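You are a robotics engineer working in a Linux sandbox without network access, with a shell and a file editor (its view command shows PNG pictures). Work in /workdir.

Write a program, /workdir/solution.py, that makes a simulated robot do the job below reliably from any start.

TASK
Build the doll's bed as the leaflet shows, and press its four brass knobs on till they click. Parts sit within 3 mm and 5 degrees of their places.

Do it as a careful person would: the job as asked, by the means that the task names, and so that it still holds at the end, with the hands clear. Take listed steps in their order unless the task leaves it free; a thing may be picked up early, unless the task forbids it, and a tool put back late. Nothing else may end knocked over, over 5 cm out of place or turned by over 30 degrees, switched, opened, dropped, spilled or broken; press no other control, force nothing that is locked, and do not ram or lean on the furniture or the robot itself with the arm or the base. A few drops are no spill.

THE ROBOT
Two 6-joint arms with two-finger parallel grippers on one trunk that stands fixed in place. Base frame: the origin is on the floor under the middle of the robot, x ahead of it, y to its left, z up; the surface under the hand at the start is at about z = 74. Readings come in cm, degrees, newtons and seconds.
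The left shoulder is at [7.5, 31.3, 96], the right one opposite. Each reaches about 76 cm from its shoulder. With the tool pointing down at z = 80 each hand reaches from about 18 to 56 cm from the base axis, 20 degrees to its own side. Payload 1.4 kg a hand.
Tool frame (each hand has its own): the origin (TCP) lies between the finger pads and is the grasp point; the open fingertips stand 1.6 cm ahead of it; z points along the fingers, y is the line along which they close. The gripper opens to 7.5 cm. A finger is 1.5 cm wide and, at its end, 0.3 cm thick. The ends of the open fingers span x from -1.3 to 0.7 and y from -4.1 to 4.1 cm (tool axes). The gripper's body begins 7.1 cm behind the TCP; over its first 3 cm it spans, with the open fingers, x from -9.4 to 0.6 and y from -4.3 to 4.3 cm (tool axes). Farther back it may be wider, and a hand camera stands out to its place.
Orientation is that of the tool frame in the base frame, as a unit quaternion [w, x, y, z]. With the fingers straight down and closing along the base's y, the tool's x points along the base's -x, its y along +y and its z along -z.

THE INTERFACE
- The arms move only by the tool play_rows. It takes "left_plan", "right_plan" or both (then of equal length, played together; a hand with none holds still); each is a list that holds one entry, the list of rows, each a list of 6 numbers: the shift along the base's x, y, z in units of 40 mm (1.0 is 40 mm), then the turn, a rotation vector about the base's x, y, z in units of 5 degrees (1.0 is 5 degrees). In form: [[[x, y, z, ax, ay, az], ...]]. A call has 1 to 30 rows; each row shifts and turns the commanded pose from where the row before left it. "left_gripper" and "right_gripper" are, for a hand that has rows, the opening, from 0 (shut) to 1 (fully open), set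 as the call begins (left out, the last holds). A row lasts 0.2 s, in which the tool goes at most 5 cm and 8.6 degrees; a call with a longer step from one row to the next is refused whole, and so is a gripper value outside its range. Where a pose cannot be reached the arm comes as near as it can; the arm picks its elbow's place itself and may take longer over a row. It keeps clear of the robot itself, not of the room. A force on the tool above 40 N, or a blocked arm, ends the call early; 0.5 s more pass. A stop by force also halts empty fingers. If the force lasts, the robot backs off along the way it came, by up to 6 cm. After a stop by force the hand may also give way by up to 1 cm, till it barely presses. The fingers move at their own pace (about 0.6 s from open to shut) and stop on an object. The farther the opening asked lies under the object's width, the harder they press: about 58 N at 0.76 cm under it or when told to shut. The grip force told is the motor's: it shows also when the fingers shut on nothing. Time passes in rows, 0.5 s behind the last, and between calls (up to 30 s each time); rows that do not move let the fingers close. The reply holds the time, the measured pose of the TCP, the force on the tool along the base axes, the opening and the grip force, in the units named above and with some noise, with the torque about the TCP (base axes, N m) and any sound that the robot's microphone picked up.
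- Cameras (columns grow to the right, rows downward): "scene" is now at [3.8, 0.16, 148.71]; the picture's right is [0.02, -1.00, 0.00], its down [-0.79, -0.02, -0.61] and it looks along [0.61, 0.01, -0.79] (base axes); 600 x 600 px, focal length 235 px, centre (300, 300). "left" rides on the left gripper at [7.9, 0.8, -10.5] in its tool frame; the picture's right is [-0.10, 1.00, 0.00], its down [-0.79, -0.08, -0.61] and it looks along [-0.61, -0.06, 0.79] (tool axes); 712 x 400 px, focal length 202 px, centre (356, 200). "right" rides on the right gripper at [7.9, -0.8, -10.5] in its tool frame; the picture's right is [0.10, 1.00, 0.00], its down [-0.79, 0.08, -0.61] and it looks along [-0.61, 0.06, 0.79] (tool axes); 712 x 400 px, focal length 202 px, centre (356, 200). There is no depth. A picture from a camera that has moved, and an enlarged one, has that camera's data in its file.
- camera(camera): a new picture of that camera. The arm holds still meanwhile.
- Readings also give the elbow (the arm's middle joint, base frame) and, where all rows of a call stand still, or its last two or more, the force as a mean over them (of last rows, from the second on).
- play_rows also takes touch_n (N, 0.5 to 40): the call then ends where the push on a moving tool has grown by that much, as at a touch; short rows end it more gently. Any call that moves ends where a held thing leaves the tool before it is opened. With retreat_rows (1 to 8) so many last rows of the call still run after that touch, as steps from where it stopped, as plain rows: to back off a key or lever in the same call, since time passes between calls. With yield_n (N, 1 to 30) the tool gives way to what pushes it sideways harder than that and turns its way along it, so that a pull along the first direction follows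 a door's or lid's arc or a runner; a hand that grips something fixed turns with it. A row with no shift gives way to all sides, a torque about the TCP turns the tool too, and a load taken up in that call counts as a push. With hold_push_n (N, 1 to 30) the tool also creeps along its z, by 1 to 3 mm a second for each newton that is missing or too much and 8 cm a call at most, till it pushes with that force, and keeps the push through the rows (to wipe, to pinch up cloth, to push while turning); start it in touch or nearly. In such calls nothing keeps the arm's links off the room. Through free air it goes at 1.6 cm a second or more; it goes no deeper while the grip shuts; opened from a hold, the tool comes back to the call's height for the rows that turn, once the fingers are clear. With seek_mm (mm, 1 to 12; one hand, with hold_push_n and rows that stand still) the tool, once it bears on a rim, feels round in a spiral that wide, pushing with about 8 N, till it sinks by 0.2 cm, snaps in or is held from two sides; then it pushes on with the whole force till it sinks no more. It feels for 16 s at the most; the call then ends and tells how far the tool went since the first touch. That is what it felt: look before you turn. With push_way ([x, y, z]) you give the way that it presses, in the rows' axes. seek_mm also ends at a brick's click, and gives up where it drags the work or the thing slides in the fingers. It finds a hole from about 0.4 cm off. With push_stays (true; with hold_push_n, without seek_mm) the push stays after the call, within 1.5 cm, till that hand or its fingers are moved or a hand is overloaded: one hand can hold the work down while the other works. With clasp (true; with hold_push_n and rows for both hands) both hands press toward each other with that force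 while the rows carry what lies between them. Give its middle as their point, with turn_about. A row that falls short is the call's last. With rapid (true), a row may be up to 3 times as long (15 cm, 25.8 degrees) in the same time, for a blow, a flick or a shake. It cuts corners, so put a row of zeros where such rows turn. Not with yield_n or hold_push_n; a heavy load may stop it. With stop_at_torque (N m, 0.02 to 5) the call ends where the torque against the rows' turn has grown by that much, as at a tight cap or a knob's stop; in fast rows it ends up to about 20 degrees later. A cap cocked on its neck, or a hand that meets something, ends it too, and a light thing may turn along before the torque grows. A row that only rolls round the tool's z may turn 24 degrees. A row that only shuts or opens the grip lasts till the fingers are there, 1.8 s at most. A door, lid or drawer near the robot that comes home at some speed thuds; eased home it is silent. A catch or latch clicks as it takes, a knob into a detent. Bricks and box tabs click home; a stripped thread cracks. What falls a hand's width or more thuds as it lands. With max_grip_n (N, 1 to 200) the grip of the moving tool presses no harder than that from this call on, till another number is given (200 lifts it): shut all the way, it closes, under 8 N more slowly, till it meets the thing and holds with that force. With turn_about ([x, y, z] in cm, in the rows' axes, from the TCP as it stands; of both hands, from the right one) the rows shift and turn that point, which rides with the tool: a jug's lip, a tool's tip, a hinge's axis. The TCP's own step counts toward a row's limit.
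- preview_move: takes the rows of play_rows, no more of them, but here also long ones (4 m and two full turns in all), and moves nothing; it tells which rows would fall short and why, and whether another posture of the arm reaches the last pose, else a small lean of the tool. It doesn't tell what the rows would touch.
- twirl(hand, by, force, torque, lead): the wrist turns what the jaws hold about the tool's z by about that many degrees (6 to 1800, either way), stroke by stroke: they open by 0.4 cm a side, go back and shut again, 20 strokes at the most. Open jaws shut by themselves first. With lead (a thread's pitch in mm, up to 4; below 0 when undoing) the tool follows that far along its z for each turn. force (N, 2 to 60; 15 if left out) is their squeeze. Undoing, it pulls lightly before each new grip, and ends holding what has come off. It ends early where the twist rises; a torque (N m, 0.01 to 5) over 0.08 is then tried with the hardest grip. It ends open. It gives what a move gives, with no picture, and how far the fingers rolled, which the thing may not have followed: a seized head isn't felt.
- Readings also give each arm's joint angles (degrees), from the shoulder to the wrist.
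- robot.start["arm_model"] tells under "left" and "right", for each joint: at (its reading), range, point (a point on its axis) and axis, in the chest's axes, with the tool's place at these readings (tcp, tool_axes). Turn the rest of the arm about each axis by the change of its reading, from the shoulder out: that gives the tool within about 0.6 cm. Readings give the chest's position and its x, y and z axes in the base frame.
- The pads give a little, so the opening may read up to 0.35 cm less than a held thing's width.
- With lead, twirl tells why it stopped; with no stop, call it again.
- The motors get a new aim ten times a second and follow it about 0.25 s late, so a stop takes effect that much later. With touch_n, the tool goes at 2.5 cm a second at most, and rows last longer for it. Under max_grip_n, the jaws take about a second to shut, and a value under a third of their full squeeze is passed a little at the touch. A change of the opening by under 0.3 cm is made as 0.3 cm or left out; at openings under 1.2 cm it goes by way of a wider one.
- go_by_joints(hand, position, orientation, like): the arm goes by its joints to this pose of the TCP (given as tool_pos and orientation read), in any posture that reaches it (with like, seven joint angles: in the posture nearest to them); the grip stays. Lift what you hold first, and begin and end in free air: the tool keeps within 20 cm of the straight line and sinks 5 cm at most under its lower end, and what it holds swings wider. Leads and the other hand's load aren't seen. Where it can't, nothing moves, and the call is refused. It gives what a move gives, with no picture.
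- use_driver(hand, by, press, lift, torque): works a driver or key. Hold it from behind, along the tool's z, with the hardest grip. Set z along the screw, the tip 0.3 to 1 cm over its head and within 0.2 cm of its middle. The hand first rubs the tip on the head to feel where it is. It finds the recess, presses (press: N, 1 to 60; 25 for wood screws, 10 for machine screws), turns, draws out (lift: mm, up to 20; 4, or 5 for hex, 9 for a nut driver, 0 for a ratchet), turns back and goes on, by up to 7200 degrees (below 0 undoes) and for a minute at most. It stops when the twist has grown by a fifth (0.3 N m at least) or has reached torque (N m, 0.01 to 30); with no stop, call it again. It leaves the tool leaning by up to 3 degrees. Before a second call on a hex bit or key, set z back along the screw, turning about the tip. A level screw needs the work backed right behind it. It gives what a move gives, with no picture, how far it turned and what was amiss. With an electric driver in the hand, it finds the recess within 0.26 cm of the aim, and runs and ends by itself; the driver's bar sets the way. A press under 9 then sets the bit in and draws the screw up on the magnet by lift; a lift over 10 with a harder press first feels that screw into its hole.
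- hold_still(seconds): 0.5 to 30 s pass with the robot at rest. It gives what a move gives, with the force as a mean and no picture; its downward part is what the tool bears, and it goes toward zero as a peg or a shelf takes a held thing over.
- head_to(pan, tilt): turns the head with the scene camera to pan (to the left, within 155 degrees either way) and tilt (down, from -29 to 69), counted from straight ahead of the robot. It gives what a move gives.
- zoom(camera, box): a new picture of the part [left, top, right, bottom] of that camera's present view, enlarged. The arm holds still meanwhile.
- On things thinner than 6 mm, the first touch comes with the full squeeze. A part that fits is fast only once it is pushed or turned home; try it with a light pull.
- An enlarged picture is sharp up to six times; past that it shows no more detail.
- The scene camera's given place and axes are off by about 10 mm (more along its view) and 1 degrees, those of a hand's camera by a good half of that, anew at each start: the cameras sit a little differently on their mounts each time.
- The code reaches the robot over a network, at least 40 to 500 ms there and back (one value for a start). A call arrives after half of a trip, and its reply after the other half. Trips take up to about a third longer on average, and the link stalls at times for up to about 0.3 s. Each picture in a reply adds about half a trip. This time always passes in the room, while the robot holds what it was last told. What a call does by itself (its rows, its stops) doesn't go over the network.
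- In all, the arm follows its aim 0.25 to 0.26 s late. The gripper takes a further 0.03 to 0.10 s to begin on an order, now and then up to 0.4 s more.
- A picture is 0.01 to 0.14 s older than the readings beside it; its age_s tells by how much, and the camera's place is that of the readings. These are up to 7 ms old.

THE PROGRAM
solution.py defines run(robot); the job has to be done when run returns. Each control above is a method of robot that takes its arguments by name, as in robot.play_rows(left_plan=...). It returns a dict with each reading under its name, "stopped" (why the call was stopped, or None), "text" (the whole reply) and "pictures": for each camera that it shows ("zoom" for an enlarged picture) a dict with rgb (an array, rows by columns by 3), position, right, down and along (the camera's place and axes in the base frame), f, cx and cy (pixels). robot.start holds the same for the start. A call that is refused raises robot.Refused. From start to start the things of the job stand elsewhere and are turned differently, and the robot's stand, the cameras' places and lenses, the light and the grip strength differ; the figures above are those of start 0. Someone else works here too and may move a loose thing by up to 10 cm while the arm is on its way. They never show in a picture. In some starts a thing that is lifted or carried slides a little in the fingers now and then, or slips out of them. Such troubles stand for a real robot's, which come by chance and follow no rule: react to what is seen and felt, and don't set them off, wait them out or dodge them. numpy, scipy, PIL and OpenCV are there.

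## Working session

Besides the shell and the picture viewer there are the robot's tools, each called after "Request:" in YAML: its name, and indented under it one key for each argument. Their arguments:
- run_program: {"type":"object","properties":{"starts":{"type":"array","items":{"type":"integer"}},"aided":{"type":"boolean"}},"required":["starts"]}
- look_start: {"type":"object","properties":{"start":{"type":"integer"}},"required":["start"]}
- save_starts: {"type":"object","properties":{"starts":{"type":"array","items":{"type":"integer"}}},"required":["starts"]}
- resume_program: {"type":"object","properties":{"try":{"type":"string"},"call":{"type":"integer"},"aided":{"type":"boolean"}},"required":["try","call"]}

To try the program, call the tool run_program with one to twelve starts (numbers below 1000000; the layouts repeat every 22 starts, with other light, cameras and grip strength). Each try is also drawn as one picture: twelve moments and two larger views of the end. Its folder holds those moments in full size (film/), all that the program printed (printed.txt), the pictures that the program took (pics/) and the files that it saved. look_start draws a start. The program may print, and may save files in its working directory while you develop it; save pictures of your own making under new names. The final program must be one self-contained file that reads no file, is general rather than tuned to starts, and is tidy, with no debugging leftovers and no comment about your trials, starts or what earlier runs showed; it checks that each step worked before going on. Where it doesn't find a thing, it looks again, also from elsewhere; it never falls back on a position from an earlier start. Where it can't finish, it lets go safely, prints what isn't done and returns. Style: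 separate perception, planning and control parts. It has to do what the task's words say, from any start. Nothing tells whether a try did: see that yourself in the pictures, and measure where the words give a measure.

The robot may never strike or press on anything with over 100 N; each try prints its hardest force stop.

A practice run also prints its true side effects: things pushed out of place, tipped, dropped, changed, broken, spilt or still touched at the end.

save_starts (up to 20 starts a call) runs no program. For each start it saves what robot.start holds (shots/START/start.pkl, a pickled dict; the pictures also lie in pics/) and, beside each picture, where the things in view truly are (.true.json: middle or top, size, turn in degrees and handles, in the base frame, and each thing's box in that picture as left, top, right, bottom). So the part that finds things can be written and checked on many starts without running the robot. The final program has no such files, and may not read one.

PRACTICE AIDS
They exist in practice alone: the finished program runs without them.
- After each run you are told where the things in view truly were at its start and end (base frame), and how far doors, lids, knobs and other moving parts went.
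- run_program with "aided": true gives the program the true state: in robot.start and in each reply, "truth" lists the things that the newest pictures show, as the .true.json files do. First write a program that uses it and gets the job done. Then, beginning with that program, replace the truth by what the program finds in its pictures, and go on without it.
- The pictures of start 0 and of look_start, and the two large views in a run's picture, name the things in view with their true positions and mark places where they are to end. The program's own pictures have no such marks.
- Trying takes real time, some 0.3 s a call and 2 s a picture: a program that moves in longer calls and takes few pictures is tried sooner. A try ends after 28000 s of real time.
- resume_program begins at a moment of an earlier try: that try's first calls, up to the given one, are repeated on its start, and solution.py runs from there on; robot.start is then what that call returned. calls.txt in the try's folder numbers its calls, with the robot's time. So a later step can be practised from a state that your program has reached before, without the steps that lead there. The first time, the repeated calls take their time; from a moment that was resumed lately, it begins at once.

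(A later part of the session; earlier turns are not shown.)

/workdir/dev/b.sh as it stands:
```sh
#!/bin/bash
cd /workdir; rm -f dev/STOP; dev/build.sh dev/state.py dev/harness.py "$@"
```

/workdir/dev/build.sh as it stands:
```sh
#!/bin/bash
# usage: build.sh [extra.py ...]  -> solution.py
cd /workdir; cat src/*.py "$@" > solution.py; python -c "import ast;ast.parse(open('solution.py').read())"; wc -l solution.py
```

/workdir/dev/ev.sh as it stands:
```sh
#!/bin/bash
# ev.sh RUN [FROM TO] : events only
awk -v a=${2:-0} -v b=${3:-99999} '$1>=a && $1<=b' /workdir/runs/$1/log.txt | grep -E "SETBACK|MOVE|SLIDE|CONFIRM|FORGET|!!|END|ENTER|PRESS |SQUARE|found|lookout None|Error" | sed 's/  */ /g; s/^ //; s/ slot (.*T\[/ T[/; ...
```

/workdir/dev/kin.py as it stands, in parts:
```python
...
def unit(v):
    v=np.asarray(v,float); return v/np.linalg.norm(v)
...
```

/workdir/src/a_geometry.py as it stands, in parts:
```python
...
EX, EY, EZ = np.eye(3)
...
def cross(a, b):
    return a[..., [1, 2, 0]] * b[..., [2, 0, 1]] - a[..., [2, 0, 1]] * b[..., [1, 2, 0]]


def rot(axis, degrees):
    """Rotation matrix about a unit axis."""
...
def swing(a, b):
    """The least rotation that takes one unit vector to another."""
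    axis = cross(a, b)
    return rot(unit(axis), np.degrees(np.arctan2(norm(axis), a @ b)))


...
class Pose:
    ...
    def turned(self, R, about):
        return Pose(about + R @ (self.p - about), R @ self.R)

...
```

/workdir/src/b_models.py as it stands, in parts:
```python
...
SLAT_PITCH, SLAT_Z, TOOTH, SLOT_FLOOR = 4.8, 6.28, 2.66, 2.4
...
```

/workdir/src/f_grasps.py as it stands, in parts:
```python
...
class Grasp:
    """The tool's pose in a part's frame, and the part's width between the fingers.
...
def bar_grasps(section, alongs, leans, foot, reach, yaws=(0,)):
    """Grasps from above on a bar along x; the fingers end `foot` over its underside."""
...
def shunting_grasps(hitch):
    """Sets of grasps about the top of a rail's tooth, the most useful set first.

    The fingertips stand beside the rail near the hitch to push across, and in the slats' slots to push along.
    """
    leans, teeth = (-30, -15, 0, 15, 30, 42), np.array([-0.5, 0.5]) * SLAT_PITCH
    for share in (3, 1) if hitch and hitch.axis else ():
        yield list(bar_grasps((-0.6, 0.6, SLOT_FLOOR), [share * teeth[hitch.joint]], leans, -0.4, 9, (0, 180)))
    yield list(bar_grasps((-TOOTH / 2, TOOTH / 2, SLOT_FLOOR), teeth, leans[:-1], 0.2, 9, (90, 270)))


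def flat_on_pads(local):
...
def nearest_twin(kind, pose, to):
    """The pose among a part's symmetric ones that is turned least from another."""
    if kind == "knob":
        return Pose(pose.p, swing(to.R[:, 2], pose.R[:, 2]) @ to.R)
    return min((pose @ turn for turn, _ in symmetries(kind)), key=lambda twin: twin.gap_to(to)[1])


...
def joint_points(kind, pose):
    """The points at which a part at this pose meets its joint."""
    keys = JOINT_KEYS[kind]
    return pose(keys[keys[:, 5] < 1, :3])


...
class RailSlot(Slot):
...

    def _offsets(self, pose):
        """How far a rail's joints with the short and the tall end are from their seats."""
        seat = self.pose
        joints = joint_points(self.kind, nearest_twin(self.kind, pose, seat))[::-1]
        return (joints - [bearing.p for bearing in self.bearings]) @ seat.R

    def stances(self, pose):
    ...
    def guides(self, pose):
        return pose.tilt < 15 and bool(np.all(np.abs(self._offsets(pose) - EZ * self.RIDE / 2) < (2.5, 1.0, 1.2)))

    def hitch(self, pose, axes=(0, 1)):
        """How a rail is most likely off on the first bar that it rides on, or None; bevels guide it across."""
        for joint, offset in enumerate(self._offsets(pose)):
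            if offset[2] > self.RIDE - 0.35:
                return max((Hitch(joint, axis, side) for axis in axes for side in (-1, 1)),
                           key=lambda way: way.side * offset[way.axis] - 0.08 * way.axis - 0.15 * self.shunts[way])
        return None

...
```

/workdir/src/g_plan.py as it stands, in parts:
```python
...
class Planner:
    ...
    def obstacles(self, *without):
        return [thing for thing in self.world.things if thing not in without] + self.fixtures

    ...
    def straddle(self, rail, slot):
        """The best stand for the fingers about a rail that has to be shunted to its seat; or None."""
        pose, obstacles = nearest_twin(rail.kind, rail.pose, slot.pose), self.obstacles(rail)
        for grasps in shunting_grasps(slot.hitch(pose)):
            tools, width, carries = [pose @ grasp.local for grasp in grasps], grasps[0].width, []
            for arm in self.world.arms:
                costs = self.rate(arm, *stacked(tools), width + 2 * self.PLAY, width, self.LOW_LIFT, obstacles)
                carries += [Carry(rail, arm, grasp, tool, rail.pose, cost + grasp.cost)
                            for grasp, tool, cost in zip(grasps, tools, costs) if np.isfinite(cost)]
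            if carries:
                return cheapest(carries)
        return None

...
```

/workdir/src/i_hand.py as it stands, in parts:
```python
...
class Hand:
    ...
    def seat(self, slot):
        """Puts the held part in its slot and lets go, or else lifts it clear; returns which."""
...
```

```bash
cd /workdir; awk '$1>=170 && $1<=204' runs/026_start49/log.txt | grep -v "^ *[0-9]* *[0-9.]* *mv" | cut -c1-260; cat dev/rail3.py; python dev/rail3.py '02[56]_*' 60 2>&1 | tail -50 | cut -c1-200
```

```text
 170  336.7    anchor r [ 0.01 -0.01 -0.    0.03  0.02  0.01]
 171  336.7    FIT#28 v1 q0.80 | tool 0.13,0.3  0.2s
 175  336.7     FIT#29 v4 q0.86 | bed 0.15,0.1 | rail 0.14,0.5 q0.88/451 (45.95,5.91,84.21 y-90.7 t0.5) | tool 0.45,1.0 | tool 0.10,0.3 | T(42.96,19.52,74.90 y-0.7 t0.0) S[0.27 0.01] 0.4  1.3s
 175  336.7    study off [ 0.09 -2.93  1.98  0.09 -2.65  2.18] T[44.6, 5.3, 85.7] y90.0 t0 d[-1.36 -0.6  -0.01] T[41.7, -8.0, 81.5] y90.0 t0 d[-1.21 -0.52 -0.03] T[41.6, 18.9, 83.5] y-90.0 t0 d[-1.36 -0.62 -0.03]
 180  341.9     FIT#30 v4 q0.86 | bed 0.01,0.1 | rail 0.02,0.1 q0.87/428 (49.04,6.06,83.58 y-90.1 t0.8) | tool 0.15,0.2 | tool 0.03,0.0 | T(42.92,19.53,74.90 y-0.5 t0.0) S[ 0.24 -0.  ] 0.2  1.3s
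 180  341.9    study off [-0.06  0.29  1.52 -0.06  0.35  1.38] T[47.7, 5.5, 85.1] y90.0 t1 d[-1.32 -0.56  0.02] T[41.7, -8.0, 81.5] y90.0 t0 d[-1.23 -0.52 -0.03] T[41.6, 18.9, 83.5] y-90.0 t0 d[-1.32 -0.63 -0.03]
 180  341.9    steer [ 2.9 -0.1 -2.5  0.  -0.3 -0.   3.6  0.1 -1.6]
 182  347.1    steered 2 [-0.7 -0.1  1.  -0.  -0.3  0.  -0.2 -0.2  1.5]
 182  347.1    steer [-0.7 -0.1 -3.2 -0.  -0.3 -0.1 -0.2 -0.2 -2.6]
 184  349.9    steered 2 [ 0.1 -0.1 -0.4  0.  -0.1 -0.   0.5  0.2 -0.7]
 188  349.9     FIT#31 v4 q0.86 | bed 0.03,0.0 | rail 0.18,0.4 q0.87/417 (48.79,5.92,82.38 y-90.1 t0.3) | tool 0.12,0.2 | tool 0.03,0.0 | T(42.95,19.48,74.90 y-0.6 t0.0) S[0.25 0.02] 0.3  1.3s
 188  349.9    study off [0.05 0.04 0.24 0.05 0.06 0.26] T[47.4, 5.4, 83.9] y90.0 t0 d[-1.39 -0.52  0.02] T[41.7, -8.0, 81.5] y90.0 t0 d[-1.23 -0.51 -0.03] T[41.6, 18.9, 83.5] y-90.0 t0 d[-1.35 -0.58 -0.03]
 189  354.1     dip -0.19
 193  354.1      FIT#32 v4 q0.86 | bed 0.01,0.0 | rail 0.01,0.2 q0.86/436 (48.59,6.07,81.52 y-90.1 t1.0) | tool 0.06,0.1 | tool 0.01,0.0 | T(42.96,19.48,74.90 y-0.7 t0.0) S[0.25 0.03] 0.4  1.1s
 193  354.1     study off [-0.08 -0.14 -0.75 -0.08 -0.15 -0.46] T[47.3, 5.5, 83.1] y90.0 t1 d[-1.31 -0.55  0.08] T[41.7, -8.0, 81.5] y90.0 t0 d[-1.2  -0.51 -0.03] T[41.6, 19.0, 83.5] y-90.0 t0 d[-1.36 -0.48 -0.03]
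 193  354.1    ENTER True
 193  354.1    room 4.00 1.40
 194  357.7    grip 4.00 -> 4.03
 199  359.9     FIT#33 v4 q0.84 | bed 0.09,0.0 | rail 1.15,15.2 q0.83/856 (48.36,6.01,80.45 y-90.2 t15.2) | short end 0.13,0.0 q0.80/1246 (42.93,-7.52,74.90 y-0.3 t0.0) | tall end 0.10,0.4 q0.83/263 (42.97,19.47,74.90 y-1.0 t0.0) | tool 0.24,0.3 | tool 0.03,0.
 199  359.9    CONFIRM False far rail (48.35,5.96,80.45 y-90.2 t15.4) slot (48.75,5.91,79.33 y89.9 t0.0) T[47.4, 5.5, 82.0] y90.0 t15 d[-1.35 -0.45  0.1 ] [0.   0.43 1.11 0.09 0.36 1.13] T[41.7, -8.0, 81.5] y90.0 t0 d[-1.23 -0.48 -0.03] T[41.6, 19.0, 83.5] y-9
 199  359.9    lookout [ 2.59 37.93 79.46 31.07 55.22 63.88]
 204  367.3     FIT#34 v4 q0.84 | bed 0.08,0.0 | rail 1.13,15.1 q0.83/803 (48.36,5.97,80.42 y-90.2 t15.1) | short end 0.09,0.0 q0.78/1326 (42.93,-7.56,74.90 y-0.3 t0.0) | tall end 0.16,0.9 q0.87/1111 (43.04,19.48,74.90 y-0.2 t0.0) | tool 0.11,0.2 | tool 0.05,0
 204  367.3    CONFIRM False far rail (48.33,5.90,80.44 y-90.2 t15.9) slot (48.78,5.93,79.33 y89.8 t0.0) T[47.4, 5.5, 82.0] y90.0 t15 d[-1.34 -0.4   0.12] [-0.01  0.44  1.12 -0.06  0.48  1.09] T[41.7, -8.0, 81.5] y90.0 t0 d[-1.23 -0.44 -0.03] T[41.6, 19.0, 83.
 204  367.3    SETBACK the far rail isn't in its place
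 204  367.3 ---- take_stock
import re,glob,sys,numpy as np
rows=[]
for f in sorted(glob.glob('/workdir/runs/%s/log.txt'%sys.argv[1])):
    last=None;ent=None;cur=None
    for l in open(f):
        if 'MOVE' in l: cur='rail' if 'MOVE rail' in l else None; ent=None
        if not cur: continue
        m=re.search(r'study off \[([^\]]*)\]',l)
        if m: last=np.array(m[1].split(),float)
        if 'ENTER True' in l: ent=last; rows.append([f.split('/')[-2][1:].replace('_start',''),ent,[]])
        m=re.search(r'CONFIRM (\w+) (\w+) rail \(.*? t([\d.]+)\).*?d\[[^\]]*\] \[([^\]]*)\]',l)
        if m and ent is not None: rows[-1][2].append((m[1][0],float(m[3]),np.array(m[4].split(),float)))
        m=re.search(r'SLIDE (\([^)]*\))',l)
        if m: rows[-1][2].append(m[1].replace(' ',''))
rows.sort(key=lambda r:-np.abs(r[1][[1,4]]).max())
for n,e,c in rows[:int(sys.argv[2])]:
    print(n,'al',e[[0,3]],'ac',e[[1,4]],'z',e[[2,5]].round(1),'->',' '.join(x if isinstance(x,str) else x[0]+('' if x[0]=='T' else str(x[2][[1,2,4,5]].round(1)).replace(' ',',').replace(',,',',')) for x in c[:7])[:110])
print(len(rows),'first-time seated',sum(c[0][0]=='T' for n,e,c in rows if c))
2563 al [-0.29 -0.28] ac [-0.37 -0.15] z [-1.2 -0.7] -> T
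2663 al [-0.16 -0.16] ac [0.26 0.  ] z [-1.1 -1.1] -> F[-0.,,1.6,0.2,1.5] (0,0,-1) F[0.1,0.1,0.3,1.6] (1,0,-1) F[0.,0.1,0.3,1.6] (1,0,1) F[0.,0.,0.2,1.6]
2652 al [-0.07 -0.07] ac [0.24 0.05] z [-0.7 -0.3] -> T
2659 al [-0.08 -0.07] ac [0.21 0.12] z [-0.6 -0.2] -> T
2553 al [-0.02 -0.02] ac [0.02 0.19] z [-1.  -0.8] -> F[0.2,1.5,0.,1.4] F[0.2,1.5,0.1,0.9] F[0.2,1.5,0.,0.,] F[0.1,1.5,0.,0.,] F[0.1,1.5,0.,0.1] F[0.1,1.5,0.,0.1] F
2563 al [-0.16 -0.15] ac [0.16 0.01] z [-1.3 -1. ] -> F[-0.,,1.6,0.,,0.1] T
2546 al [0.01 0.01] ac [-0.05 -0.15] z [-0.5 -0.2] -> T
2547 al [-0.01 -0.01] ac [-0.01  0.15] z [-0.6 -0.5] -> F[,0.2,1.5,-0.,,0.,] F[0.2,1.5,0.1,0.1] T
2649 al [-0.08 -0.08] ac [-0.14 -0.15] z [-0.8 -0.5] -> F[0.4,1.1,0.4,1.1] F[0.4,1.1,0.5,1.1]
2655 al [-0.07 -0.06] ac [-0.15  0.04] z [-0.8 -0.4] -> F[-0.,-0.,-0.,,1.4] (1,0,1) T
2655 al [-0.14 -0.13] ac [-0.07 -0.15] z [-1.1 -0.5] -> T
2544 al [-0.07 -0.06] ac [0.14 0.01] z [-1.1 -0.6] -> F[-0.,,1.3,0.,-0.,] T
2656 al [0.01 0.01] ac [-0.03 -0.14] z [-0.9 -0.6] -> F[-0.1,0.,-0.,,1.5] (1,0,1) T
2658 al [-0.1 -0.1] ac [-0.14 -0.09] z [-0.6 -0.3] -> T
2660 al [-0.05 -0.05] ac [0.14 0.09] z [-0.6 -0.3] -> T
2662 al [-0.12 -0.11] ac [-0.06 -0.12] z [-0.7 -0.2] -> T
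2545 al [0.03 0.03] ac [0.02 0.11] z [-0.4 -0.4] -> F[-0.,,0.1,-0.,,1.5] T
2546 al [-0.03 -0.03] ac [ 0.11 -0.06] z [-0.8 -0.4] -> T
2551 al [-0.07 -0.06] ac [-0.11 -0.07] z [-0.8 -0.3] -> F[-0.,,0.,,0.,,1.6] F[0.,0.1,0.,1.4] T
2654 al [-0.13 -0.13] ac [-0.11 -0.05] z [-1.  -0.5] -> F[,0.,,0.,-0.,,1.4] (1,0,1) T
2661 al [-0.07 -0.07] ac [-0.11 -0.06] z [-0.6 -0.4] -> T
2550 al [-0.05 -0.05] ac [-0.09 -0.06] z [-0.6 -0.2] -> T
2558 al [-0.04 -0.04] ac [ 0.09 -0.02] z [-0.9 -0.5] -> T
2544 al [-0.02 -0.02] ac [ 0.07 -0.03] z [-0.7 -0.4] -> T
2557 al [0.05 0.05] ac [0.01 0.07] z [-0.4 -0.4] -> F[0.,0.1,0.,1.5] T
2557 al [0.06 0.06] ac [0.07 0.05] z [-0.5 -0.4] -> T
2558 al [-0.14 -0.13] ac [-0.05 -0.07] z [-0.8 -0.3] -> T
2561 al [-0.12 -0.12] ac [-0.02 -0.07] z [-0.9 -0.4] -> T
2653 al [-0.13 -0.13] ac [-0.05 -0.07] z [-1.  -0.4] -> F[-0.,-0.,,0.,,1.6] (1,0,1) T
2545 al [-0.07 -0.07] ac [ 0.02 -0.06] z [-0.4 -0.3] -> F[,0.,,0.,-0.,,1.4] T
2548 al [0.06 0.06] ac [-0.01 -0.06] z [-1.2 -0.8] -> F[-0.,,1.4,-0.,,0.,] F[,0.,,1.6,-0.,,0.1] T
2653 al [-0.01 -0.01] ac [0.03 0.06] z [-0.6 -0.6] -> F[-0.,,0.1,-0.,,1.4] (1,0,-1) T
2656 al [-0.08 -0.08] ac [0.06 0.02] z [-0.8 -0.4] -> F[,0.,,1.5,0.,-0.,] (0,0,-1) T
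2548 al [0.01 0.01] ac [0.05 0.05] z [-0.4 -0.4] -> T
2550 al [0.07 0.07] ac [-0.02  0.05] z [-1.  -0.6] -> F[-0.,-0.,-0.1,1.4] T
2658 al [-0.03 -0.03] ac [0.   0.05] z [-0.6 -0.5] -> F[-0.,,1.5,-0.,,1.4] (0,0,-1) T
2652 al [-0.04 -0.04] ac [ 0.04 -0.  ] z [-0.6 -0.4] -> F[-0.,,0.1,-0.,,1.4] (1,0,-1) T
2660 al [-0. -0.] ac [ 0.02 -0.04] z [-0.6 -0.5] -> F[-0.,,0.1,0.,,1.4] (1,0,1) T
2662 al [-0.06 -0.06] ac [ 0.01 -0.04] z [-1.3 -0.9] -> F[-0.,,1.5,-0.,,1.5] (0,0,-1) F[0.,1.5,0.,1.5] (0,0,-1) F[0.,1.5,0.,0.,] (0,0,1) T
2547 al [-0.23 -0.23] ac [-0.03 -0.02] z [-1.2 -0.6] -> F[,0.,,1.5,-0.,,1.5] T
2663 al [-0.11 -0.11] ac [ 0.02 -0.03] z [-1.  -0.6] -> T
2551 al [-0.07 -0.07] ac [ 0.01 -0.02] z [-0.5 -0.2] -> T
2561 al [-0.1 -0.1] ac [ 0.01 -0.01] z [-1.4 -0.8] -> F[-0.1,1.5,0.,,1.4] F[-0.,,1.4,0.,,0.1] F[-0.,,1.4,0.1,0.1] T
2654 al [0.02 0.02] ac [ 0.01 -0.  ] z [-0.5 -0.3] -> F[-0.1,-0.,-0.,,1.5] (1,0,1) T
2659 al [0.09 0.09] ac [-0.01  0.  ] z [-0.6 -0.4] -> F[-0.,,1.5,-0.,,1.6] (0,0,-1) T
2661 al [-0.1 -0.1] ac [ 0.01 -0.01] z [-0.7 -0.6] -> F[-0.,,1.6,0.,,0.,] (0,0,-1) T
46 first-time seated 19
```

```bash
cd /workdir; python - <<'E'
import sys; sys.path.insert(0,'dev'); from ed import *
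sub(G,'''        joints = joint_points(self.kind, nearest_twin(self.kind, pose, seat))[::-1]
''','''        joints = joint_points(self.kind, self.upright(pose))[::-1]
''')
sub(G,'''    def _offsets(self, pose):''','''    def upright(self, pose):
        """A rail's pose with the seat's facing, and turned about its teeth till it has no roll."""
        pose = nearest_twin(self.kind, pose, self.pose)
        return pose.turned(swing(pose.R[:, 1], unit(cross(EZ, pose.R[:, 0]))), pose(EZ * SLOT_FLOOR))

    def _offsets(self, pose):''')
sub(G,'''        seat = self.pose
        joints = joint_points(self.kind, self.upright(pose))[::-1]
        return (joints - [bearing.p for bearing in self.bearings]) @ seat.R
''','''        joints = joint_points(self.kind, self.upright(pose))[::-1]
        return (joints - [bearing.p for bearing in self.bearings]) @ self.pose.R
''')
sub(G,'return pose.tilt < 15 and','return pose.tilt < 30 and')
sub(G,'''        for joint, offset in enumerate(self._offsets(pose)):
            if offset[2] > self.RIDE - 0.35:''','''        wedged = abs(pose.R[2, 1]) > 0.12
        for joint, offset in enumerate(self._offsets(pose)):
            if offset[2] > (0.5 if wedged else self.RIDE - 0.35):''')
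sub(G,'for share in (3, 1) if','for share in (3, 1, -1) if')
sub(P,'''        pose, obstacles = nearest_twin(rail.kind, rail.pose, slot.pose), self.obstacles(rail)
        for grasps in shunting_grasps(slot.hitch(pose)):''','''        pose, obstacles = slot.upright(rail.pose), self.obstacles(rail)
        for grasps in shunting_grasps(slot.hitch(rail.pose)):''')
E
dev/b.sh; cat /tmp/t6.py; bash dev/ev.sh 026_start63 150 800 | cut -c1-150
```

```text
3266 solution.py
import sys; sys.path.insert(0,'/workdir/dev')
from rp import *
for name in ['025_start%d'%k for k in (53,44,45,47,48,50,51,57,58,61,63)]:
    r=Run(name); st=[x for x in r.R if x['t']=='step']; done=set()
    for s in st:
        restore(r.job,s['state']); J_=r.job; P=J_.planner
        E=[sl for sl in P.slots if sl.part is None]
        if E and E[0].kind=='rail' and J_.riders(E[0]) and E[0].name not in done:
            done.add(E[0].name); slot=E[0]; rail=J_.riders(slot)[0]; out=[]
            for h in (None,Hitch(0,1,1),Hitch(1,1,1)):
                slot.hitch=lambda p,axes=None,h=h:h
                c=P.straddle(rail,slot); out.append(c and (c.arm.side[0],round(float(c.cost),1),round(np.degrees(np.arccos(-c.pick.R[2,2]))),slot.pose.inv(c.pick.p).round(1).tolist()))
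            del slot.hitch
            print(name[-2:],slot.name[:4],tuple(map(int,slot.hitch(rail.pose) or ())),out)
155 MOVE rail (47.3,-2.2 y-4.3) -> far rail (51.3,-2.1,79.3 y89.7) right cost 1.9 lean 30
T 192 CONFIRM False far rail (51.1,-2.1,80.8 y89.7 t0.1) T[46.2, 12.1, 83.5] y-90.0 t0
197 SLIDE (0, 0, -1) [0.0 0.4 0. ] [-0.1 0.0 1.5 -0.1 0.2 1.5]
216 CONFIRM False far rail (51.1,-1.6,80.1 y89.6 t3.3) T[46.2, 12.3, 83.6] y-88.0 t0
221 SLIDE (1, 0, -1) [0. 0.3 0. ] [ 0.0 0.1 0.1 -0.0 0.2 1.5]
236 CONFIRM False far rail (51.2,-1.4,80.1 y89.8 t3.2) T[46.2, 12.5, 83.5] y-88.0 t0
240 SLIDE (1, 0, 1) [-0. -0.3 -0. ] [ 0.0 0.0 0.0 -0.0 0.2 1.5]
257 CONFIRM False far rail (51.2,-1.5,80.1 y89.8 t3.3) T[46.2, 12.4, 83.5] y-88.0 t0
262 SLIDE (1, 0, -1) [0. 0.3 0. ] [ 0.0 0.0 0.0 -0.0 0.2 1.5]
280 CONFIRM False far rail (51.3,-1.2,80.1 y89.9 t3.3) T[46.3, 12.6, 83.5] y-87.0 t0
286 SLIDE (1, 1, 1) [ 0.4 -0. -0. ] [ 0.0 -0.0 0.0 -0.0 0.1 1.5]
301 CONFIRM False far rail (51.4,-1.3,80.0 y89.8 t3.1) T[46.3, 12.6, 83.5] y-87.0 t0
307 SLIDE (1, 0, 1) [-0. -0.3 -0. ] [ 0.0 -0.0 -0.0 -0.0 0.1 1.4 ]
326 CONFIRM False far rail (51.3,-1.2,80.1 y89.9 t3.3) T[46.3, 12.6, 83.5] y-87.0 t0
331 SLIDE (1, 0, -1) [0. 0.3 0. ] [ 0.0 -0.0 0.0 -0.0 0.1 1.5]
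350 CONFIRM False far rail (51.3,-1.0,80.1 y90.0 t3.3) T[46.3, 12.7, 83.5] y-86.0 t0
355 SLIDE (1, 0, 1) [-0. -0.3 -0. ] [ 0.0 -0.0 0.0 -0.0 0.2 1.5]
369 CONFIRM False far rail (51.4,-1.0,80.1 y90.1 t3.3) T[46.3, 12.7, 83.5] y-86.0 t0
373 SLIDE (1, 0, -1) [0. 0.3 0. ] [ 0.0 -0.0 0.0 -0.0 0.2 1.5]
392 CONFIRM False far rail (51.4,-0.6,80.1 y90.2 t3.4) T[46.3, 13.0, 83.5] y-85.0 t0
398 SLIDE (1, 1, 1) [ 0.3 -0. -0. ] [ 0.0 -0.0 0.0 -0.0 0.0 1.5]
417 CONFIRM False far rail (51.5,-0.7,80.0 y89.7 t2.7) T[46.3, 13.0, 83.5] y-85.0 t0
423 SLIDE (1, 0, 1) [-0. -0.3 -0. ] [ 0.0 0. 0.0 -0.0 0.0 1.3]
440 CONFIRM False far rail (51.5,-0.8,80.0 y89.9 t3.1) T[46.3, 13.0, 83.5] y-86.0 t0
446 SLIDE (1, 1, -1) [-0.3 0. 0. ] [ 0.0 -0.0 0.0 -0.0 -0.0 1.4]
461 CONFIRM False far rail (51.5,-0.9,80.0 y89.9 t2.9) T[46.3, 13.0, 83.5] y-86.0 t0
466 SLIDE (1, 0, -1) [0. 0.3 0. ] [ 0.0 0.0 0.0 -0.0 0.0 1.4 ]
484 CONFIRM False far rail (51.5,-0.5,80.0 y90.0 t2.8) T[46.3, 13.2, 83.5] y-86.0 t0
490 SLIDE (1, 1, -1) [-0.3 0. 0. ] [ 0.0 -0.0 0.0 -0.0 -0.0 1.2]
503 CONFIRM True far rail (51.3,-0.6,79.3 y90.6) T[46.0, 13.2, 83.5] y-86.0 t0
505 SQUARE short end right -1.2
548 CONFIRM True short end (46.9,-14.3 y3.3) T[47.7, -13.6, 81.5] y-86.0 t0
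548 MOVE rail (69.2,28.9 y172.7) -> park (47.4,22.3,75.1 y3.1) left cost 5.1 lean 30
562 MOVE rail (47.4,22.3 y-176.9) -> near rail (40.5,-1.5,79.3 y-86.4) left cost 1.6 lean 0
T 603 CONFIRM True near rail (40.3,-1.0,79.3 y93.4 t0.2) T[46.0, 13.3, 83.5] y-87.0 t0
603 MOVE slat (43.8,40.4 y87.4) -> slat 5 (45.6,8.8,81.1 y3.1) left cost 0.8 lean 30
T 643 CONFIRM True slat 5 (45.6,8.9,81.2 y3.3 t0.4) T[46.2, 9.5, 82.0] y-176.0 t0
643 MOVE slat (48.2,46.5 y90.6) -> slat 1 (46.7,-10.3,81.1 y3.2) left cost 2.2 lean 42
FT 720 CONFIRM True slat 1 (46.8,-10.3,81.1 y3.2 t0.6) T[47.4, -9.7, 82.0] y4.0 t0
720 MOVE slat (54.5,40.2 y89.0) -> slat 4 (46.0,4.0,81.1 y2.7) left cost 1.0 lean 15
T 772 CONFIRM True slat 4 (45.9,4.1,81.2 y3.2 t0.2) T[46.6, 4.7, 82.0] y-176.0 t0
772 MOVE slat (35.1,43.1,74.6 y95.2 t21.6) -> slat 2 (46.5,-5.4,81.2 y3.2) left cost 2.0 lean 34
783 SETBACK the fingers didn't get the slat
788 MOVE slat (34.1,43.8,74.6 y96.5 t22.3) -> slat 2 (46.5,-5.5,81.2 y3.2) left cost 2.1 lean 35
791 MOVE slat (66.8,35.5 y171.0) -> slat 2 (46.5,-5.5,81.1 y3.2) left cost 2.1 lean 42
```

```bash
cd /workdir; sed -i "s/\['025_start%d'%k for k in (53,44,45,47,48,50,51,57,58,61,63)\]/['025_start%d'%k for k in (53,44,45,47,48,50,51,57,58,61,63)]+['026_start%d'%k for k in (52,53,54,55,56,58,59,60,61,62,63)]/; s/print(name\[-2:\]/print(name[2],name[-2:]/" /tmp/t6.py; python /tmp/t6.py; grep -n "SHUNT" runs/026_start63/log.txt | head -14;  awk '$1>=280 && $1<=297' runs/026_start63/log.txt | cut -c1-170
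```

```text
5 53 far  (0, 1, 1) [('l', 1.0, 30, [2.5, 0.6, 5.7]), ('r', 1.5, 30, [-7.7, 0.1, 5.2]), ('r', 1.7, 30, [-2.9, 0.1, 5.2])]
5 44 far  (0, 0, 1) [('r', 0.5, 15, [-2.2, 0.4, 5.1]), ('r', 0.9, 3, [-7.2, -0.0, 4.6]), ('l', 1.0, 18, [7.8, -0.0, 4.0])]
5 45 far  (1, 0, 1) [('r', 0.9, 30, [-2.6, 0.6, 4.9]), ('r', 1.4, 18, [-7.8, -0.0, 4.1]), ('r', 2.5, 33, [6.8, -0.0, 4.8])]
5 45 near (1, 0, 1) [('r', 0.1, 3, [-2.5, 0.2, 4.8]), ('r', 0.6, 3, [-7.5, 0.0, 3.9]), ('l', 0.9, 12, [7.5, 0.0, 4.8])]
5 47 far  (0, 1, 1) [('r', 0.9, 30, [-2.2, 0.7, 5.2]), ('r', 1.7, 27, [-7.7, 0.1, 4.9]), ('r', 0.9, 30, [-2.2, 0.7, 5.2])]
5 47 near (0, 0, 1) [('r', 0.3, 15, [-2.1, 0.4, 5.8]), ('r', 0.7, 0, [-7.2, -0.0, 5.1]), ('l', 0.8, 15, [7.9, -0.0, 5.2])]
5 48 near (0, 0, 1) [('r', 0.1, 3, [-2.2, 0.2, 5.0]), ('r', 0.6, 3, [-7.2, -0.0, 4.7]), ('l', 0.9, 3, [7.6, -0.0, 3.9])]
5 50 far  (1, 0, 1) [('l', 0.5, 15, [2.2, 0.4, 5.1]), ('r', 1.0, 18, [-7.8, -0.0, 4.0]), ('l', 1.0, 12, [7.5, -0.1, 4.8])]
5 51 near (1, 0, 1) [('r', 0.1, 3, [-2.6, 0.2, 4.9]), ('r', 0.6, 3, [-7.5, -0.0, 4.0]), ('l', 0.8, 3, [7.3, -0.0, 4.8])]
5 57 far  (1, 0, 1) [('r', 0.2, 3, [-2.6, 0.2, 4.9]), ('r', 0.7, 3, [-7.5, 0.0, 4.0]), ('r', 1.3, 33, [6.4, 0.0, 4.8])]
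5 61 far  (0, 0, -1) [('r', 1.0, 30, [-2.4, 0.6, 5.7]), ('r', 1.5, 30, [-7.8, -0.1, 5.1]), ('r', 5.1, 42, [6.4, -0.0, 5.0])]
5 63 far  (0, 0, -1) [('r', 1.0, 30, [-2.3, 0.6, 5.2]), ('r', 1.7, 27, [-7.8, -0.0, 4.9]), ('l', 2.2, 18, [7.6, -0.0, 4.1])]
6 52 far  (1, 0, 1) [('r', 0.2, 3, [-2.5, 0.1, 4.8]), ('r', 0.7, 3, [-7.5, -0.1, 4.0]), ('r', 1.5, 18, [7.0, -0.1, 4.8])]
6 53 far  (1, 0, 1) [('l', 1.0, 30, [2.3, 0.6, 5.1]), ('r', 2.4, 18, [-7.7, -0.0, 4.1]), ('l', 1.0, 30, [2.3, 0.6, 5.1])]
6 53 near (1, 0, 1) [('r', 0.3, 3, [-2.6, 0.2, 4.8]), ('r', 0.8, 3, [-7.6, -0.0, 3.9]), ('l', 0.7, 3, [7.2, -0.0, 4.8])]
6 54 far  (1, 0, 1) [('r', 0.4, 15, [-2.6, 0.4, 4.9]), ('r', 0.8, 3, [-7.5, -0.1, 3.9]), ('r', 1.4, 33, [6.4, -0.0, 4.8])]
6 54 near (1, 0, -1) [('r', 0.1, 3, [-2.6, 0.2, 4.8]), ('r', 0.6, 3, [-7.6, 0.0, 3.9]), ('l', 1.0, 12, [7.4, -0.0, 4.8])]
6 55 far  (1, 0, 1) [('r', 0.5, 15, [-2.5, 0.4, 4.9]), ('r', 1.0, 18, [-7.7, -0.1, 4.0]), ('l', 1.0, 12, [7.5, -0.0, 4.8])]
6 56 far  (1, 0, 1) [('r', 0.6, 15, [-2.5, 0.4, 4.9]), ('r', 1.1, 18, [-7.7, -0.1, 4.0]), ('r', 2.1, 33, [6.5, -0.0, 4.8])]
6 56 near (0, 0, -1) [('r', 0.1, 3, [-2.2, 0.2, 5.1]), ('r', 0.7, 3, [-7.3, -0.0, 4.8]), ('l', 1.0, 18, [7.7, 0.0, 4.0])]
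6 58 far  (0, 0, -1) [('l', 1.0, 30, [2.4, 0.6, 5.7]), ('r', 1.5, 30, [-7.8, 0.0, 5.1]), ('l', 2.0, 30, [-2.1, 0.0, 5.0])]
6 59 far  (0, 0, -1) [('l', 0.5, 15, [1.9, 0.4, 5.8]), ('r', 1.5, 30, [-8.3, -0.1, 5.2]), ('l', 0.9, 0, [7.0, -0.1, 5.2])]
6 60 far  (1, 0, 1) [('r', 0.2, 3, [-2.5, 0.2, 4.8]), ('r', 0.8, 3, [-7.5, -0.0, 4.0]), ('r', 1.4, 18, [7.1, 0.0, 4.8])]
6 61 far  (0, 0, -1) [('r', 1.0, 30, [-2.3, 0.6, 5.2]), ('r', 1.5, 27, [-7.8, -0.0, 5.0]), ('r', 2.0, 27, [2.2, -0.0, 4.3])]
6 62 far  (0, 0, -1) [('l', 0.9, 30, [1.9, 0.6, 5.7]), ('r', 1.5, 30, [-8.3, -0.0, 5.1]), ('l', 1.5, 15, [7.1, -0.0, 5.2])]
6 63 far  (0, 0, -1) [('r', 0.9, 30, [-2.6, 0.7, 5.8]), ('r', 1.4, 30, [-8.0, 0.0, 5.2]), ('l', 2.5, 15, [7.4, 0.2, 5.2])]
231: 193  355.1  SHUNT right lean 30
257: 216  386.7  SHUNT right lean 29
280: 236  413.0  SHUNT right lean 30
304: 257  439.3  SHUNT right lean 31
332: 282  478.2  SHUNT left lean 12
356: 303  515.5  SHUNT right lean 30
382: 326  546.0  SHUNT right lean 31
409: 350  576.7  SHUNT right lean 31
431: 369  600.8  SHUNT right lean 31
459: 394  640.2  SHUNT left lean 12
487: 419  682.5  SHUNT right lean 30
513: 442  721.1  SHUNT left lean 12
536: 462  755.0  SHUNT right lean 30
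563: 486  794.1  SHUNT left lean 12
 280  468.8   FIT#41 v3 q0.84 | bed 0.26,0.3 | rail 0.10,0.7 q0.86/887 (51.33,-1.17,80.14 y89.7 t3.2) | short end 0.07,0.4 q0.83/743 (45.49,-14.78,74.90 y0.5 t0.0) | tall
 280  468.8  CONFIRM False far rail (51.32,-1.21,80.13 y89.9 t3.3) slot (51.43,-1.18,79.33 y89.4 t0.0) T[51.9, -0.7, 81.7] y90.0 t3 d[0.59 0.6  0.07] [ 0.04 -0.01  0.04 -
 280  468.8 ---- shunt far rail
 281  477.2  mv r 18 d [-36.61 -79.51  20.03  31.23 -11.32 -28.58] e [-0.61 -0.68  0.62 -0.63 -0.57 -0.23]
 282  478.2  anchor r [-0.06 -0.01 -0.    0.01  0.02  0.05]
 282  478.2  SHUNT left lean 12
 283  484.4   mv l 24 d [-33.18  90.21 -41.55  -1.33  11.63  58.92] e [ 0.1   0.51  0.03 -1.68  0.28  0.39]
 286  484.4   FIT#42 v3 q0.81 | bed 0.02,0.0 | tool 0.47,1.1 | T(45.79,12.07,74.90 y2.6 t0.0) S[-1.52  0.17] -2.0  0.7s
 286  484.4   SLIDE (1, 1, 1) [ 0.46 -0.   -0.  ] [ 0.09 -0.05  0.04 -0.04  0.16  1.56]
 287  488.7   mv l 5 d [ 1.25  6.75 -6.22  0.06  0.39  1.04] e [ 0.2  -0.62  1.34 -0.27  0.22  0.15]
 287  488.7   steer [-1.6  2.7  1.1 -0.4  0.5  0.  -1.6  2.8  1.2]
 288  490.1    mv l 1 d [ 0.    0.15  0.   -1.25  0.39  0.  ] e [ 0.07 -0.1   0.35 -0.47 -0.12  0.03]
 288  490.1   steered 1 [-0.3 -0.7 -0.2 -0.2 -0.4 -0.  -0.3 -0.7 -0.3]
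 289  491.7    mv l 2 d [0.   0.97 0.   0.   0.   0.  ] e [ 0.06 -0.84 -0.15  0.05  0.01 -0.01]
 290  493.3    mv l 2 d [0.   1.16 0.   0.   0.   0.  ] e [-0.02 -1.38  0.47 -0.23  0.   -0.  ]
 291  495.0    mv l 2 d [0.   1.37 0.   0.   0.   0.  ] e [-0.18 -1.43  0.25 -0.14 -0.09 -0.01]
 292  496.8    mv l 2 d [0.   1.54 0.   0.   0.   0.  ] e [ 0.01 -1.46 -0.23  0.06 -0.03  0.  ]
 292  496.8   dip 0.76
 293  498.3   grip 2.60 -> 2.60
 294  499.8   grip 2.20 -> 2.18
 295  500.7   grip 1.80 -> 1.79
 296  502.2   grip 1.40 -> 1.38
 297  503.8   grip 1.90 -> 1.90
```

```bash
cd /workdir; python - <<'E'
import sys; sys.path.insert(0,'dev'); from ed import *
sub(P,'''width + 2 * self.PLAY, width, self.LOW_LIFT, obstacles)
                carries''','''width + 2.9, width, self.LOW_LIFT, obstacles)
                carries''')
E
dev/b.sh; sed -i 's/ and E\[0\].name not in done:/ and (E[0].name not in done or name=="026_start63"):/' /tmp/t6.py; python /tmp/t6.py | grep far
```

```text
3266 solution.py
5 53 far  (0, 1, 1) [('l', 1.0, 30, [2.5, 0.6, 5.7]), ('r', 1.5, 30, [-7.7, 0.1, 5.2]), ('r', 1.7, 30, [-2.9, 0.1, 5.2])]
5 44 far  (0, 0, 1) [('r', 0.5, 15, [-2.2, 0.4, 5.1]), ('r', 0.9, 3, [-7.2, -0.0, 4.6]), ('l', 1.0, 18, [7.8, -0.0, 4.0])]
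5 45 far  (1, 0, 1) [('r', 0.9, 30, [-2.6, 0.6, 4.9]), ('r', 1.4, 18, [-7.8, -0.0, 4.1]), ('r', 2.5, 33, [6.8, -0.0, 4.8])]
5 47 far  (0, 1, 1) [('r', 0.9, 30, [-2.2, 0.7, 5.2]), ('r', 1.7, 27, [-7.7, 0.1, 4.9]), ('r', 0.9, 30, [-2.2, 0.7, 5.2])]
5 50 far  (1, 0, 1) [('l', 0.5, 15, [2.2, 0.4, 5.1]), ('r', 1.0, 18, [-7.8, -0.0, 4.0]), ('l', 1.0, 12, [7.5, -0.1, 4.8])]
5 57 far  (1, 0, 1) [('r', 0.2, 3, [-2.6, 0.2, 4.9]), ('r', 0.7, 3, [-7.5, 0.0, 4.0]), ('r', 1.3, 33, [6.4, 0.0, 4.8])]
5 61 far  (0, 0, -1) [('r', 1.0, 30, [-2.4, 0.6, 5.7]), ('r', 1.5, 30, [-7.8, -0.1, 5.1]), ('r', 5.1, 42, [6.4, -0.0, 5.0])]
5 63 far  (0, 0, -1) [('r', 1.0, 30, [-2.3, 0.6, 5.2]), ('r', 1.7, 27, [-7.8, -0.0, 4.9]), ('l', 2.2, 18, [7.6, -0.0, 4.1])]
6 52 far  (1, 0, 1) [('r', 0.2, 3, [-2.5, 0.1, 4.8]), ('r', 0.7, 3, [-7.5, -0.1, 4.0]), ('r', 1.5, 18, [7.0, -0.1, 4.8])]
6 53 far  (1, 0, 1) [('l', 1.0, 30, [2.3, 0.6, 5.1]), ('r', 2.4, 18, [-7.7, -0.0, 4.1]), ('l', 1.0, 30, [2.3, 0.6, 5.1])]
6 54 far  (1, 0, 1) [('r', 0.4, 15, [-2.6, 0.4, 4.9]), ('r', 0.8, 3, [-7.5, -0.1, 3.9]), ('r', 1.4, 33, [6.4, -0.0, 4.8])]
6 55 far  (1, 0, 1) [('r', 0.5, 15, [-2.5, 0.4, 4.9]), ('r', 1.0, 18, [-7.7, -0.1, 4.0]), ('l', 1.0, 12, [7.5, -0.0, 4.8])]
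6 56 far  (1, 0, 1) [('r', 0.6, 15, [-2.5, 0.4, 4.9]), ('r', 1.1, 18, [-7.7, -0.1, 4.0]), ('r', 2.1, 33, [6.5, -0.0, 4.8])]
6 58 far  (0, 0, -1) [('l', 1.0, 30, [2.4, 0.6, 5.7]), ('r', 1.5, 30, [-7.8, 0.0, 5.1]), ('l', 2.0, 30, [-2.1, 0.0, 5.0])]
6 59 far  (0, 0, -1) [('l', 0.5, 15, [1.9, 0.4, 5.8]), ('r', 1.5, 30, [-8.3, -0.1, 5.2]), ('l', 0.9, 0, [7.0, -0.1, 5.2])]
6 60 far  (1, 0, 1) [('r', 0.2, 3, [-2.5, 0.2, 4.8]), ('r', 0.8, 3, [-7.5, -0.0, 4.0]), ('r', 1.4, 18, [7.1, 0.0, 4.8])]
6 61 far  (0, 0, -1) [('r', 1.0, 30, [-2.3, 0.6, 5.2]), ('r', 1.5, 27, [-7.8, -0.0, 5.0]), ('r', 2.0, 27, [2.2, -0.0, 4.3])]
6 62 far  (0, 0, -1) [('l', 0.9, 30, [1.9, 0.6, 5.7]), ('r', 1.5, 30, [-8.3, -0.0, 5.1]), ('l', 1.5, 15, [7.1, -0.0, 5.2])]
6 63 far  (0, 0, -1) [('r', 0.9, 30, [-2.6, 0.7, 5.8]), ('r', 1.4, 30, [-8.0, 0.0, 5.2]), ('l', 2.5, 15, [7.4, 0.2, 5.2])]
6 63 far  (1, 1, 1) [('r', 0.9, 30, [-2.6, 0.7, 5.0]), ('r', 2.0, 18, [-7.8, 0.1, 4.1]), ('r', 0.9, 30, [-2.6, 0.7, 5.0])]
6 63 far  (1, 1, 1) [('r', 0.9, 30, [-2.7, 0.7, 5.0]), ('r', 2.1, 18, [-7.8, 0.1, 4.1]), ('r', 0.9, 30, [-2.7, 0.7, 5.0])]
6 63 far  (1, 1, 1) [('r', 0.9, 30, [-2.7, 0.7, 5.0]), ('r', 2.1, 18, [-7.8, 0.1, 4.1]), ('r', 0.9, 30, [-2.7, 0.7, 5.0])]
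6 63 far  (1, 1, 1) [('r', 1.0, 30, [-2.7, 0.7, 4.9]), ('r', 2.4, 18, [-7.9, 0.1, 4.1]), ('r', 1.0, 30, [-2.7, 0.7, 4.9])]
6 63 far  (1, 1, 1) [('r', 1.0, 30, [-2.6, 0.6, 4.8]), ('r', 2.4, 18, [-7.8, -0.0, 4.0]), ('r', 1.0, 30, [-2.6, 0.6, 4.8])]
6 63 far  (1, 1, 1) [('r', 1.0, 30, [-2.7, 0.7, 4.9]), ('r', 2.4, 18, [-7.8, 0.0, 4.1]), ('r', 1.0, 30, [-2.7, 0.7, 4.9])]
6 63 far  (1, 1, 1) [('r', 1.0, 30, [-2.7, 0.7, 5.0]), ('r', 1.0, 30, [-2.7, 0.7, 5.0]), ('r', 1.0, 30, [-2.7, 0.7, 5.0])]
6 63 far  (1, 1, 1) [('r', 1.0, 30, [-2.7, 0.7, 5.0]), ('r', 1.0, 30, [-2.7, 0.7, 5.0]), ('r', 1.0, 30, [-2.7, 0.7, 5.0])]
6 63 far  (1, 1, 1) [('r', 1.0, 30, [-2.7, 0.7, 4.9]), ('r', 1.0, 30, [-2.7, 0.7, 4.9]), ('r', 1.0, 30, [-2.7, 0.7, 4.9])]
6 63 far  (1, 0, -1) [('r', 1.0, 30, [-2.6, 0.6, 4.8]), ('r', 1.0, 30, [-2.6, 0.6, 4.8]), ('r', 1.0, 30, [-2.6, 0.6, 4.8])]
6 63 far  (1, 0, -1) [('r', 1.0, 30, [-2.7, 0.7, 4.9]), ('r', 1.0, 30, [-2.7, 0.7, 4.9]), ('r', 1.0, 30, [-2.7, 0.7, 4.9])]
6 63 far  (1, 0, 1) [('r', 1.0, 30, [-2.5, 0.6, 4.9]), ('r', 1.0, 30, [-2.5, 0.6, 4.9]), ('r', 1.0, 30, [-2.5, 0.6, 4.9])]
6 63 far  (1, 0, -1) [('r', 1.0, 30, [-2.6, 0.7, 4.8]), ('r', 1.0, 30, [-2.6, 0.7, 4.8]), ('r', 1.0, 30, [-2.6, 0.7, 4.8])]
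```

```bash
cd /workdir; python - <<'E'
import sys; sys.path.insert(0,'dev'); from ed import *
sub(G,'''    for share in (3, 1, -1) if hitch and hitch.axis else ():
        yield list(bar_grasps((-0.6, 0.6, SLOT_FLOOR), [share * teeth[hitch.joint]], leans, -0.4, 9, (0, 180)))
''','''    for share in (3, 1) if hitch and hitch.axis else ():
        upright = bar_grasps((-0.6, 0.6, SLOT_FLOOR), [share * teeth[hitch.joint]], leans, -0.4, 9, (0, 180))
        yield [Grasp(grasp.local.turned(rot(EX, slant), EZ * SLOT_FLOOR), grasp.width + abs(slant) / 80,
                     grasp.cost + abs(slant) / 12) for grasp in upright for slant in (0, -10, 10, -20, 20)]
''')
E
dev/b.sh; sed -i 's/round(np.degrees(np.arccos(-c.pick.R\[2,2\]))),/round(np.degrees(np.arccos(-c.pick.R[2,2]))),round(c.grasp.width,2),/' /tmp/t6.py; python /tmp/t6.py | grep far | sed 's/\[([^]]*\])//' 
```

```text
3268 solution.py
5 53 far  (0, 1, 1) , ('r', 1.5, 30, 1.2, [-7.7, 0.1, 5.2]), ('l', 2.0, 18, 1.32, [7.7, 0.2, 5.1])]
5 44 far  (0, 0, 1) , ('r', 0.9, 3, 1.2, [-7.2, -0.0, 4.6]), ('l', 1.0, 18, 1.2, [7.8, -0.0, 4.0])]
5 45 far  (1, 0, 1) , ('r', 1.4, 18, 1.2, [-7.8, -0.0, 4.1]), ('r', 2.5, 34, 1.32, [6.4, 0.2, 4.8])]
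5 47 far  (0, 1, 1) , ('r', 1.7, 27, 1.2, [-7.7, 0.1, 4.9]), ('l', 2.0, 21, 1.32, [7.8, 0.2, 4.0])]
5 50 far  (1, 0, 1) , ('r', 1.0, 18, 1.2, [-7.8, -0.0, 4.0]), ('l', 1.0, 12, 1.2, [7.5, -0.1, 4.8])]
5 57 far  (1, 0, 1) , ('r', 0.7, 3, 1.2, [-7.5, 0.0, 4.0]), ('r', 1.3, 33, 1.2, [6.4, 0.0, 4.8])]
5 61 far  (0, 0, -1) , ('r', 1.5, 30, 1.2, [-7.8, -0.1, 5.1]), ('l', 2.0, 18, 1.32, [7.6, 0.2, 5.1])]
5 63 far  (0, 0, -1) , ('r', 1.7, 27, 1.2, [-7.8, -0.0, 4.9]), ('l', 2.0, 21, 1.32, [7.6, 0.2, 4.1])]
6 52 far  (1, 0, 1) , ('r', 0.7, 3, 1.2, [-7.5, -0.1, 4.0]), ('r', 1.5, 18, 1.2, [7.0, -0.1, 4.8])]
6 53 far  (1, 0, 1) , ('r', 2.0, 20, 1.32, [-7.7, 0.2, 4.0]), ('l', 2.0, 16, 1.32, [7.6, 0.2, 4.8])]
6 54 far  (1, 0, 1) , ('r', 0.8, 3, 1.2, [-7.5, -0.1, 3.9]), ('r', 1.4, 33, 1.2, [6.4, -0.0, 4.8])]
6 55 far  (1, 0, 1) , ('r', 1.0, 18, 1.2, [-7.7, -0.1, 4.0]), ('l', 1.0, 12, 1.2, [7.5, -0.0, 4.8])]
6 56 far  (1, 0, 1) , ('r', 1.1, 18, 1.2, [-7.7, -0.1, 4.0]), ('r', 2.1, 33, 1.2, [6.5, -0.0, 4.8])]
6 58 far  (0, 0, -1) , ('r', 1.5, 30, 1.2, [-7.8, 0.0, 5.1]), ('l', 2.0, 18, 1.32, [7.6, 0.2, 5.1])]
6 59 far  (0, 0, -1) , ('r', 1.5, 30, 1.2, [-8.3, -0.1, 5.2]), ('l', 0.9, 0, 1.2, [7.0, -0.1, 5.2])]
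6 60 far  (1, 0, 1) , ('r', 0.8, 3, 1.2, [-7.5, -0.0, 4.0]), ('r', 1.4, 18, 1.2, [7.1, 0.0, 4.8])]
6 61 far  (0, 0, -1) , ('r', 1.5, 27, 1.2, [-7.8, -0.0, 5.0]), ('l', 2.0, 21, 1.32, [7.7, 0.2, 4.0])]
6 62 far  (0, 0, -1) , ('r', 1.5, 30, 1.2, [-8.3, -0.0, 5.1]), ('l', 1.5, 15, 1.2, [7.1, -0.0, 5.2])]
6 63 far  (0, 0, -1) , ('r', 1.4, 30, 1.2, [-8.0, 0.0, 5.2]), ('l', 2.0, 18, 1.32, [7.4, 0.4, 5.2])]
6 63 far  (1, 1, 1) , ('r', 1.8, 10, 1.32, [-7.6, 0.3, 4.0]), ('l', 2.0, 15, 1.32, [7.4, 0.4, 4.9])]
6 63 far  (1, 1, 1) , ('r', 1.9, 10, 1.32, [-7.6, 0.3, 4.0]), ('l', 2.0, 15, 1.32, [7.4, 0.4, 4.9])]
6 63 far  (1, 1, 1) , ('r', 1.9, 11, 1.32, [-7.6, 0.3, 4.0]), ('l', 2.0, 15, 1.32, [7.4, 0.4, 4.9])]
6 63 far  (1, 1, 1) , ('r', 2.0, 21, 1.32, [-7.9, 0.3, 4.0]), ('l', 2.0, 15, 1.32, [7.4, 0.4, 4.9])]
6 63 far  (1, 1, 1) , ('r', 2.0, 21, 1.32, [-7.8, 0.2, 3.9]), ('l', 2.0, 15, 1.32, [7.4, 0.3, 4.8])]
6 63 far  (1, 1, 1) , ('r', 2.0, 21, 1.32, [-7.8, 0.3, 4.0]), ('l', 2.0, 15, 1.32, [7.4, 0.4, 4.9])]
6 63 far  (1, 1, 1) , ('r', 2.0, 21, 1.32, [-7.8, 0.3, 4.1]), ('l', 2.0, 15, 1.32, [7.4, 0.4, 4.9])]
6 63 far  (1, 1, 1) , ('r', 2.0, 21, 1.32, [-7.9, 0.3, 4.1]), ('l', 2.0, 15, 1.32, [7.4, 0.4, 4.9])]
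6 63 far  (1, 1, 1) , ('r', 2.0, 21, 1.32, [-7.9, 0.3, 4.0]), ('l', 2.0, 15, 1.32, [7.4, 0.4, 4.9])]
6 63 far  (1, 0, -1) , ('r', 2.0, 20, 1.32, [-7.8, 0.2, 4.0]), ('l', 2.0, 16, 1.32, [7.5, 0.2, 4.7])]
6 63 far  (1, 0, -1) , ('r', 2.0, 20, 1.32, [-7.8, 0.2, 4.0]), ('l', 2.0, 16, 1.32, [7.4, 0.3, 4.8])]
6 63 far  (1, 0, 1) , ('r', 2.0, 20, 1.32, [-7.7, 0.2, 4.0]), ('l', 2.0, 16, 1.32, [7.5, 0.2, 4.8])]
6 63 far  (1, 0, -1) , ('r', 2.0, 20, 1.32, [-7.8, 0.3, 4.0]), ('l', 2.0, 16, 1.32, [7.4, 0.3, 4.7])]
```

```bash
cd /workdir; for f in runs/026_*/log.txt; do awk -v f=$f '/SLIDE/{s=$4 $5 $6; on=1} on&&/ dip /{d=$NF} on&&/CONFIRM/{printf "%s %s dip %s %s | ", substr(f,15,2), s, d, substr($4,1,1); on=0}' $f; done; echo
```

```text
52 (1,0,-1) dip 0.12 T | 53 (1,0,-1) dip -0.49 T | 53 (1,0,1) dip 0.12 T | 54 (1,0,1) dip -0.04 T | 54 (1,0,1) dip 0.02 T | 55 (1,0,1) dip 0.09 T | 56 (1,0,1) dip 0.05 T | 56 (0,0,-1) dip 0.11 T | 58 (0,0,-1) dip 0.10 T | 59 (0,0,-1) dip 0.02 T | 60 (1,0,1) dip 0.29 T | 61 (0,0,-1) dip 0.02 T | 62 (0,0,-1) dip 0.02 F | 62 (0,0,-1) dip 0.10 F | 62 (0,0,1) dip 0.05 T | 63 (0,0,-1) dip 0.15 F | 63 (1,0,-1) dip 0.13 F | 63 (1,0,1) dip 0.12 F | 63 (1,0,-1) dip 0.15 F | 63 (1,1,1) dip 0.76 F | 63 (1,0,1) dip 0.24 F | 63 (1,0,-1) dip 0.15 F | 63 (1,0,1) dip 0.12 F | 63 (1,0,-1) dip 0.14 F | 63 (1,1,1) dip 0.89 F | 63 (1,0,1) dip 0.18 F | 63 (1,1,-1) dip 0.09 F | 63 (1,0,-1) dip 0.17 F | 63 (1,1,-1) dip -0.05 T | 
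```

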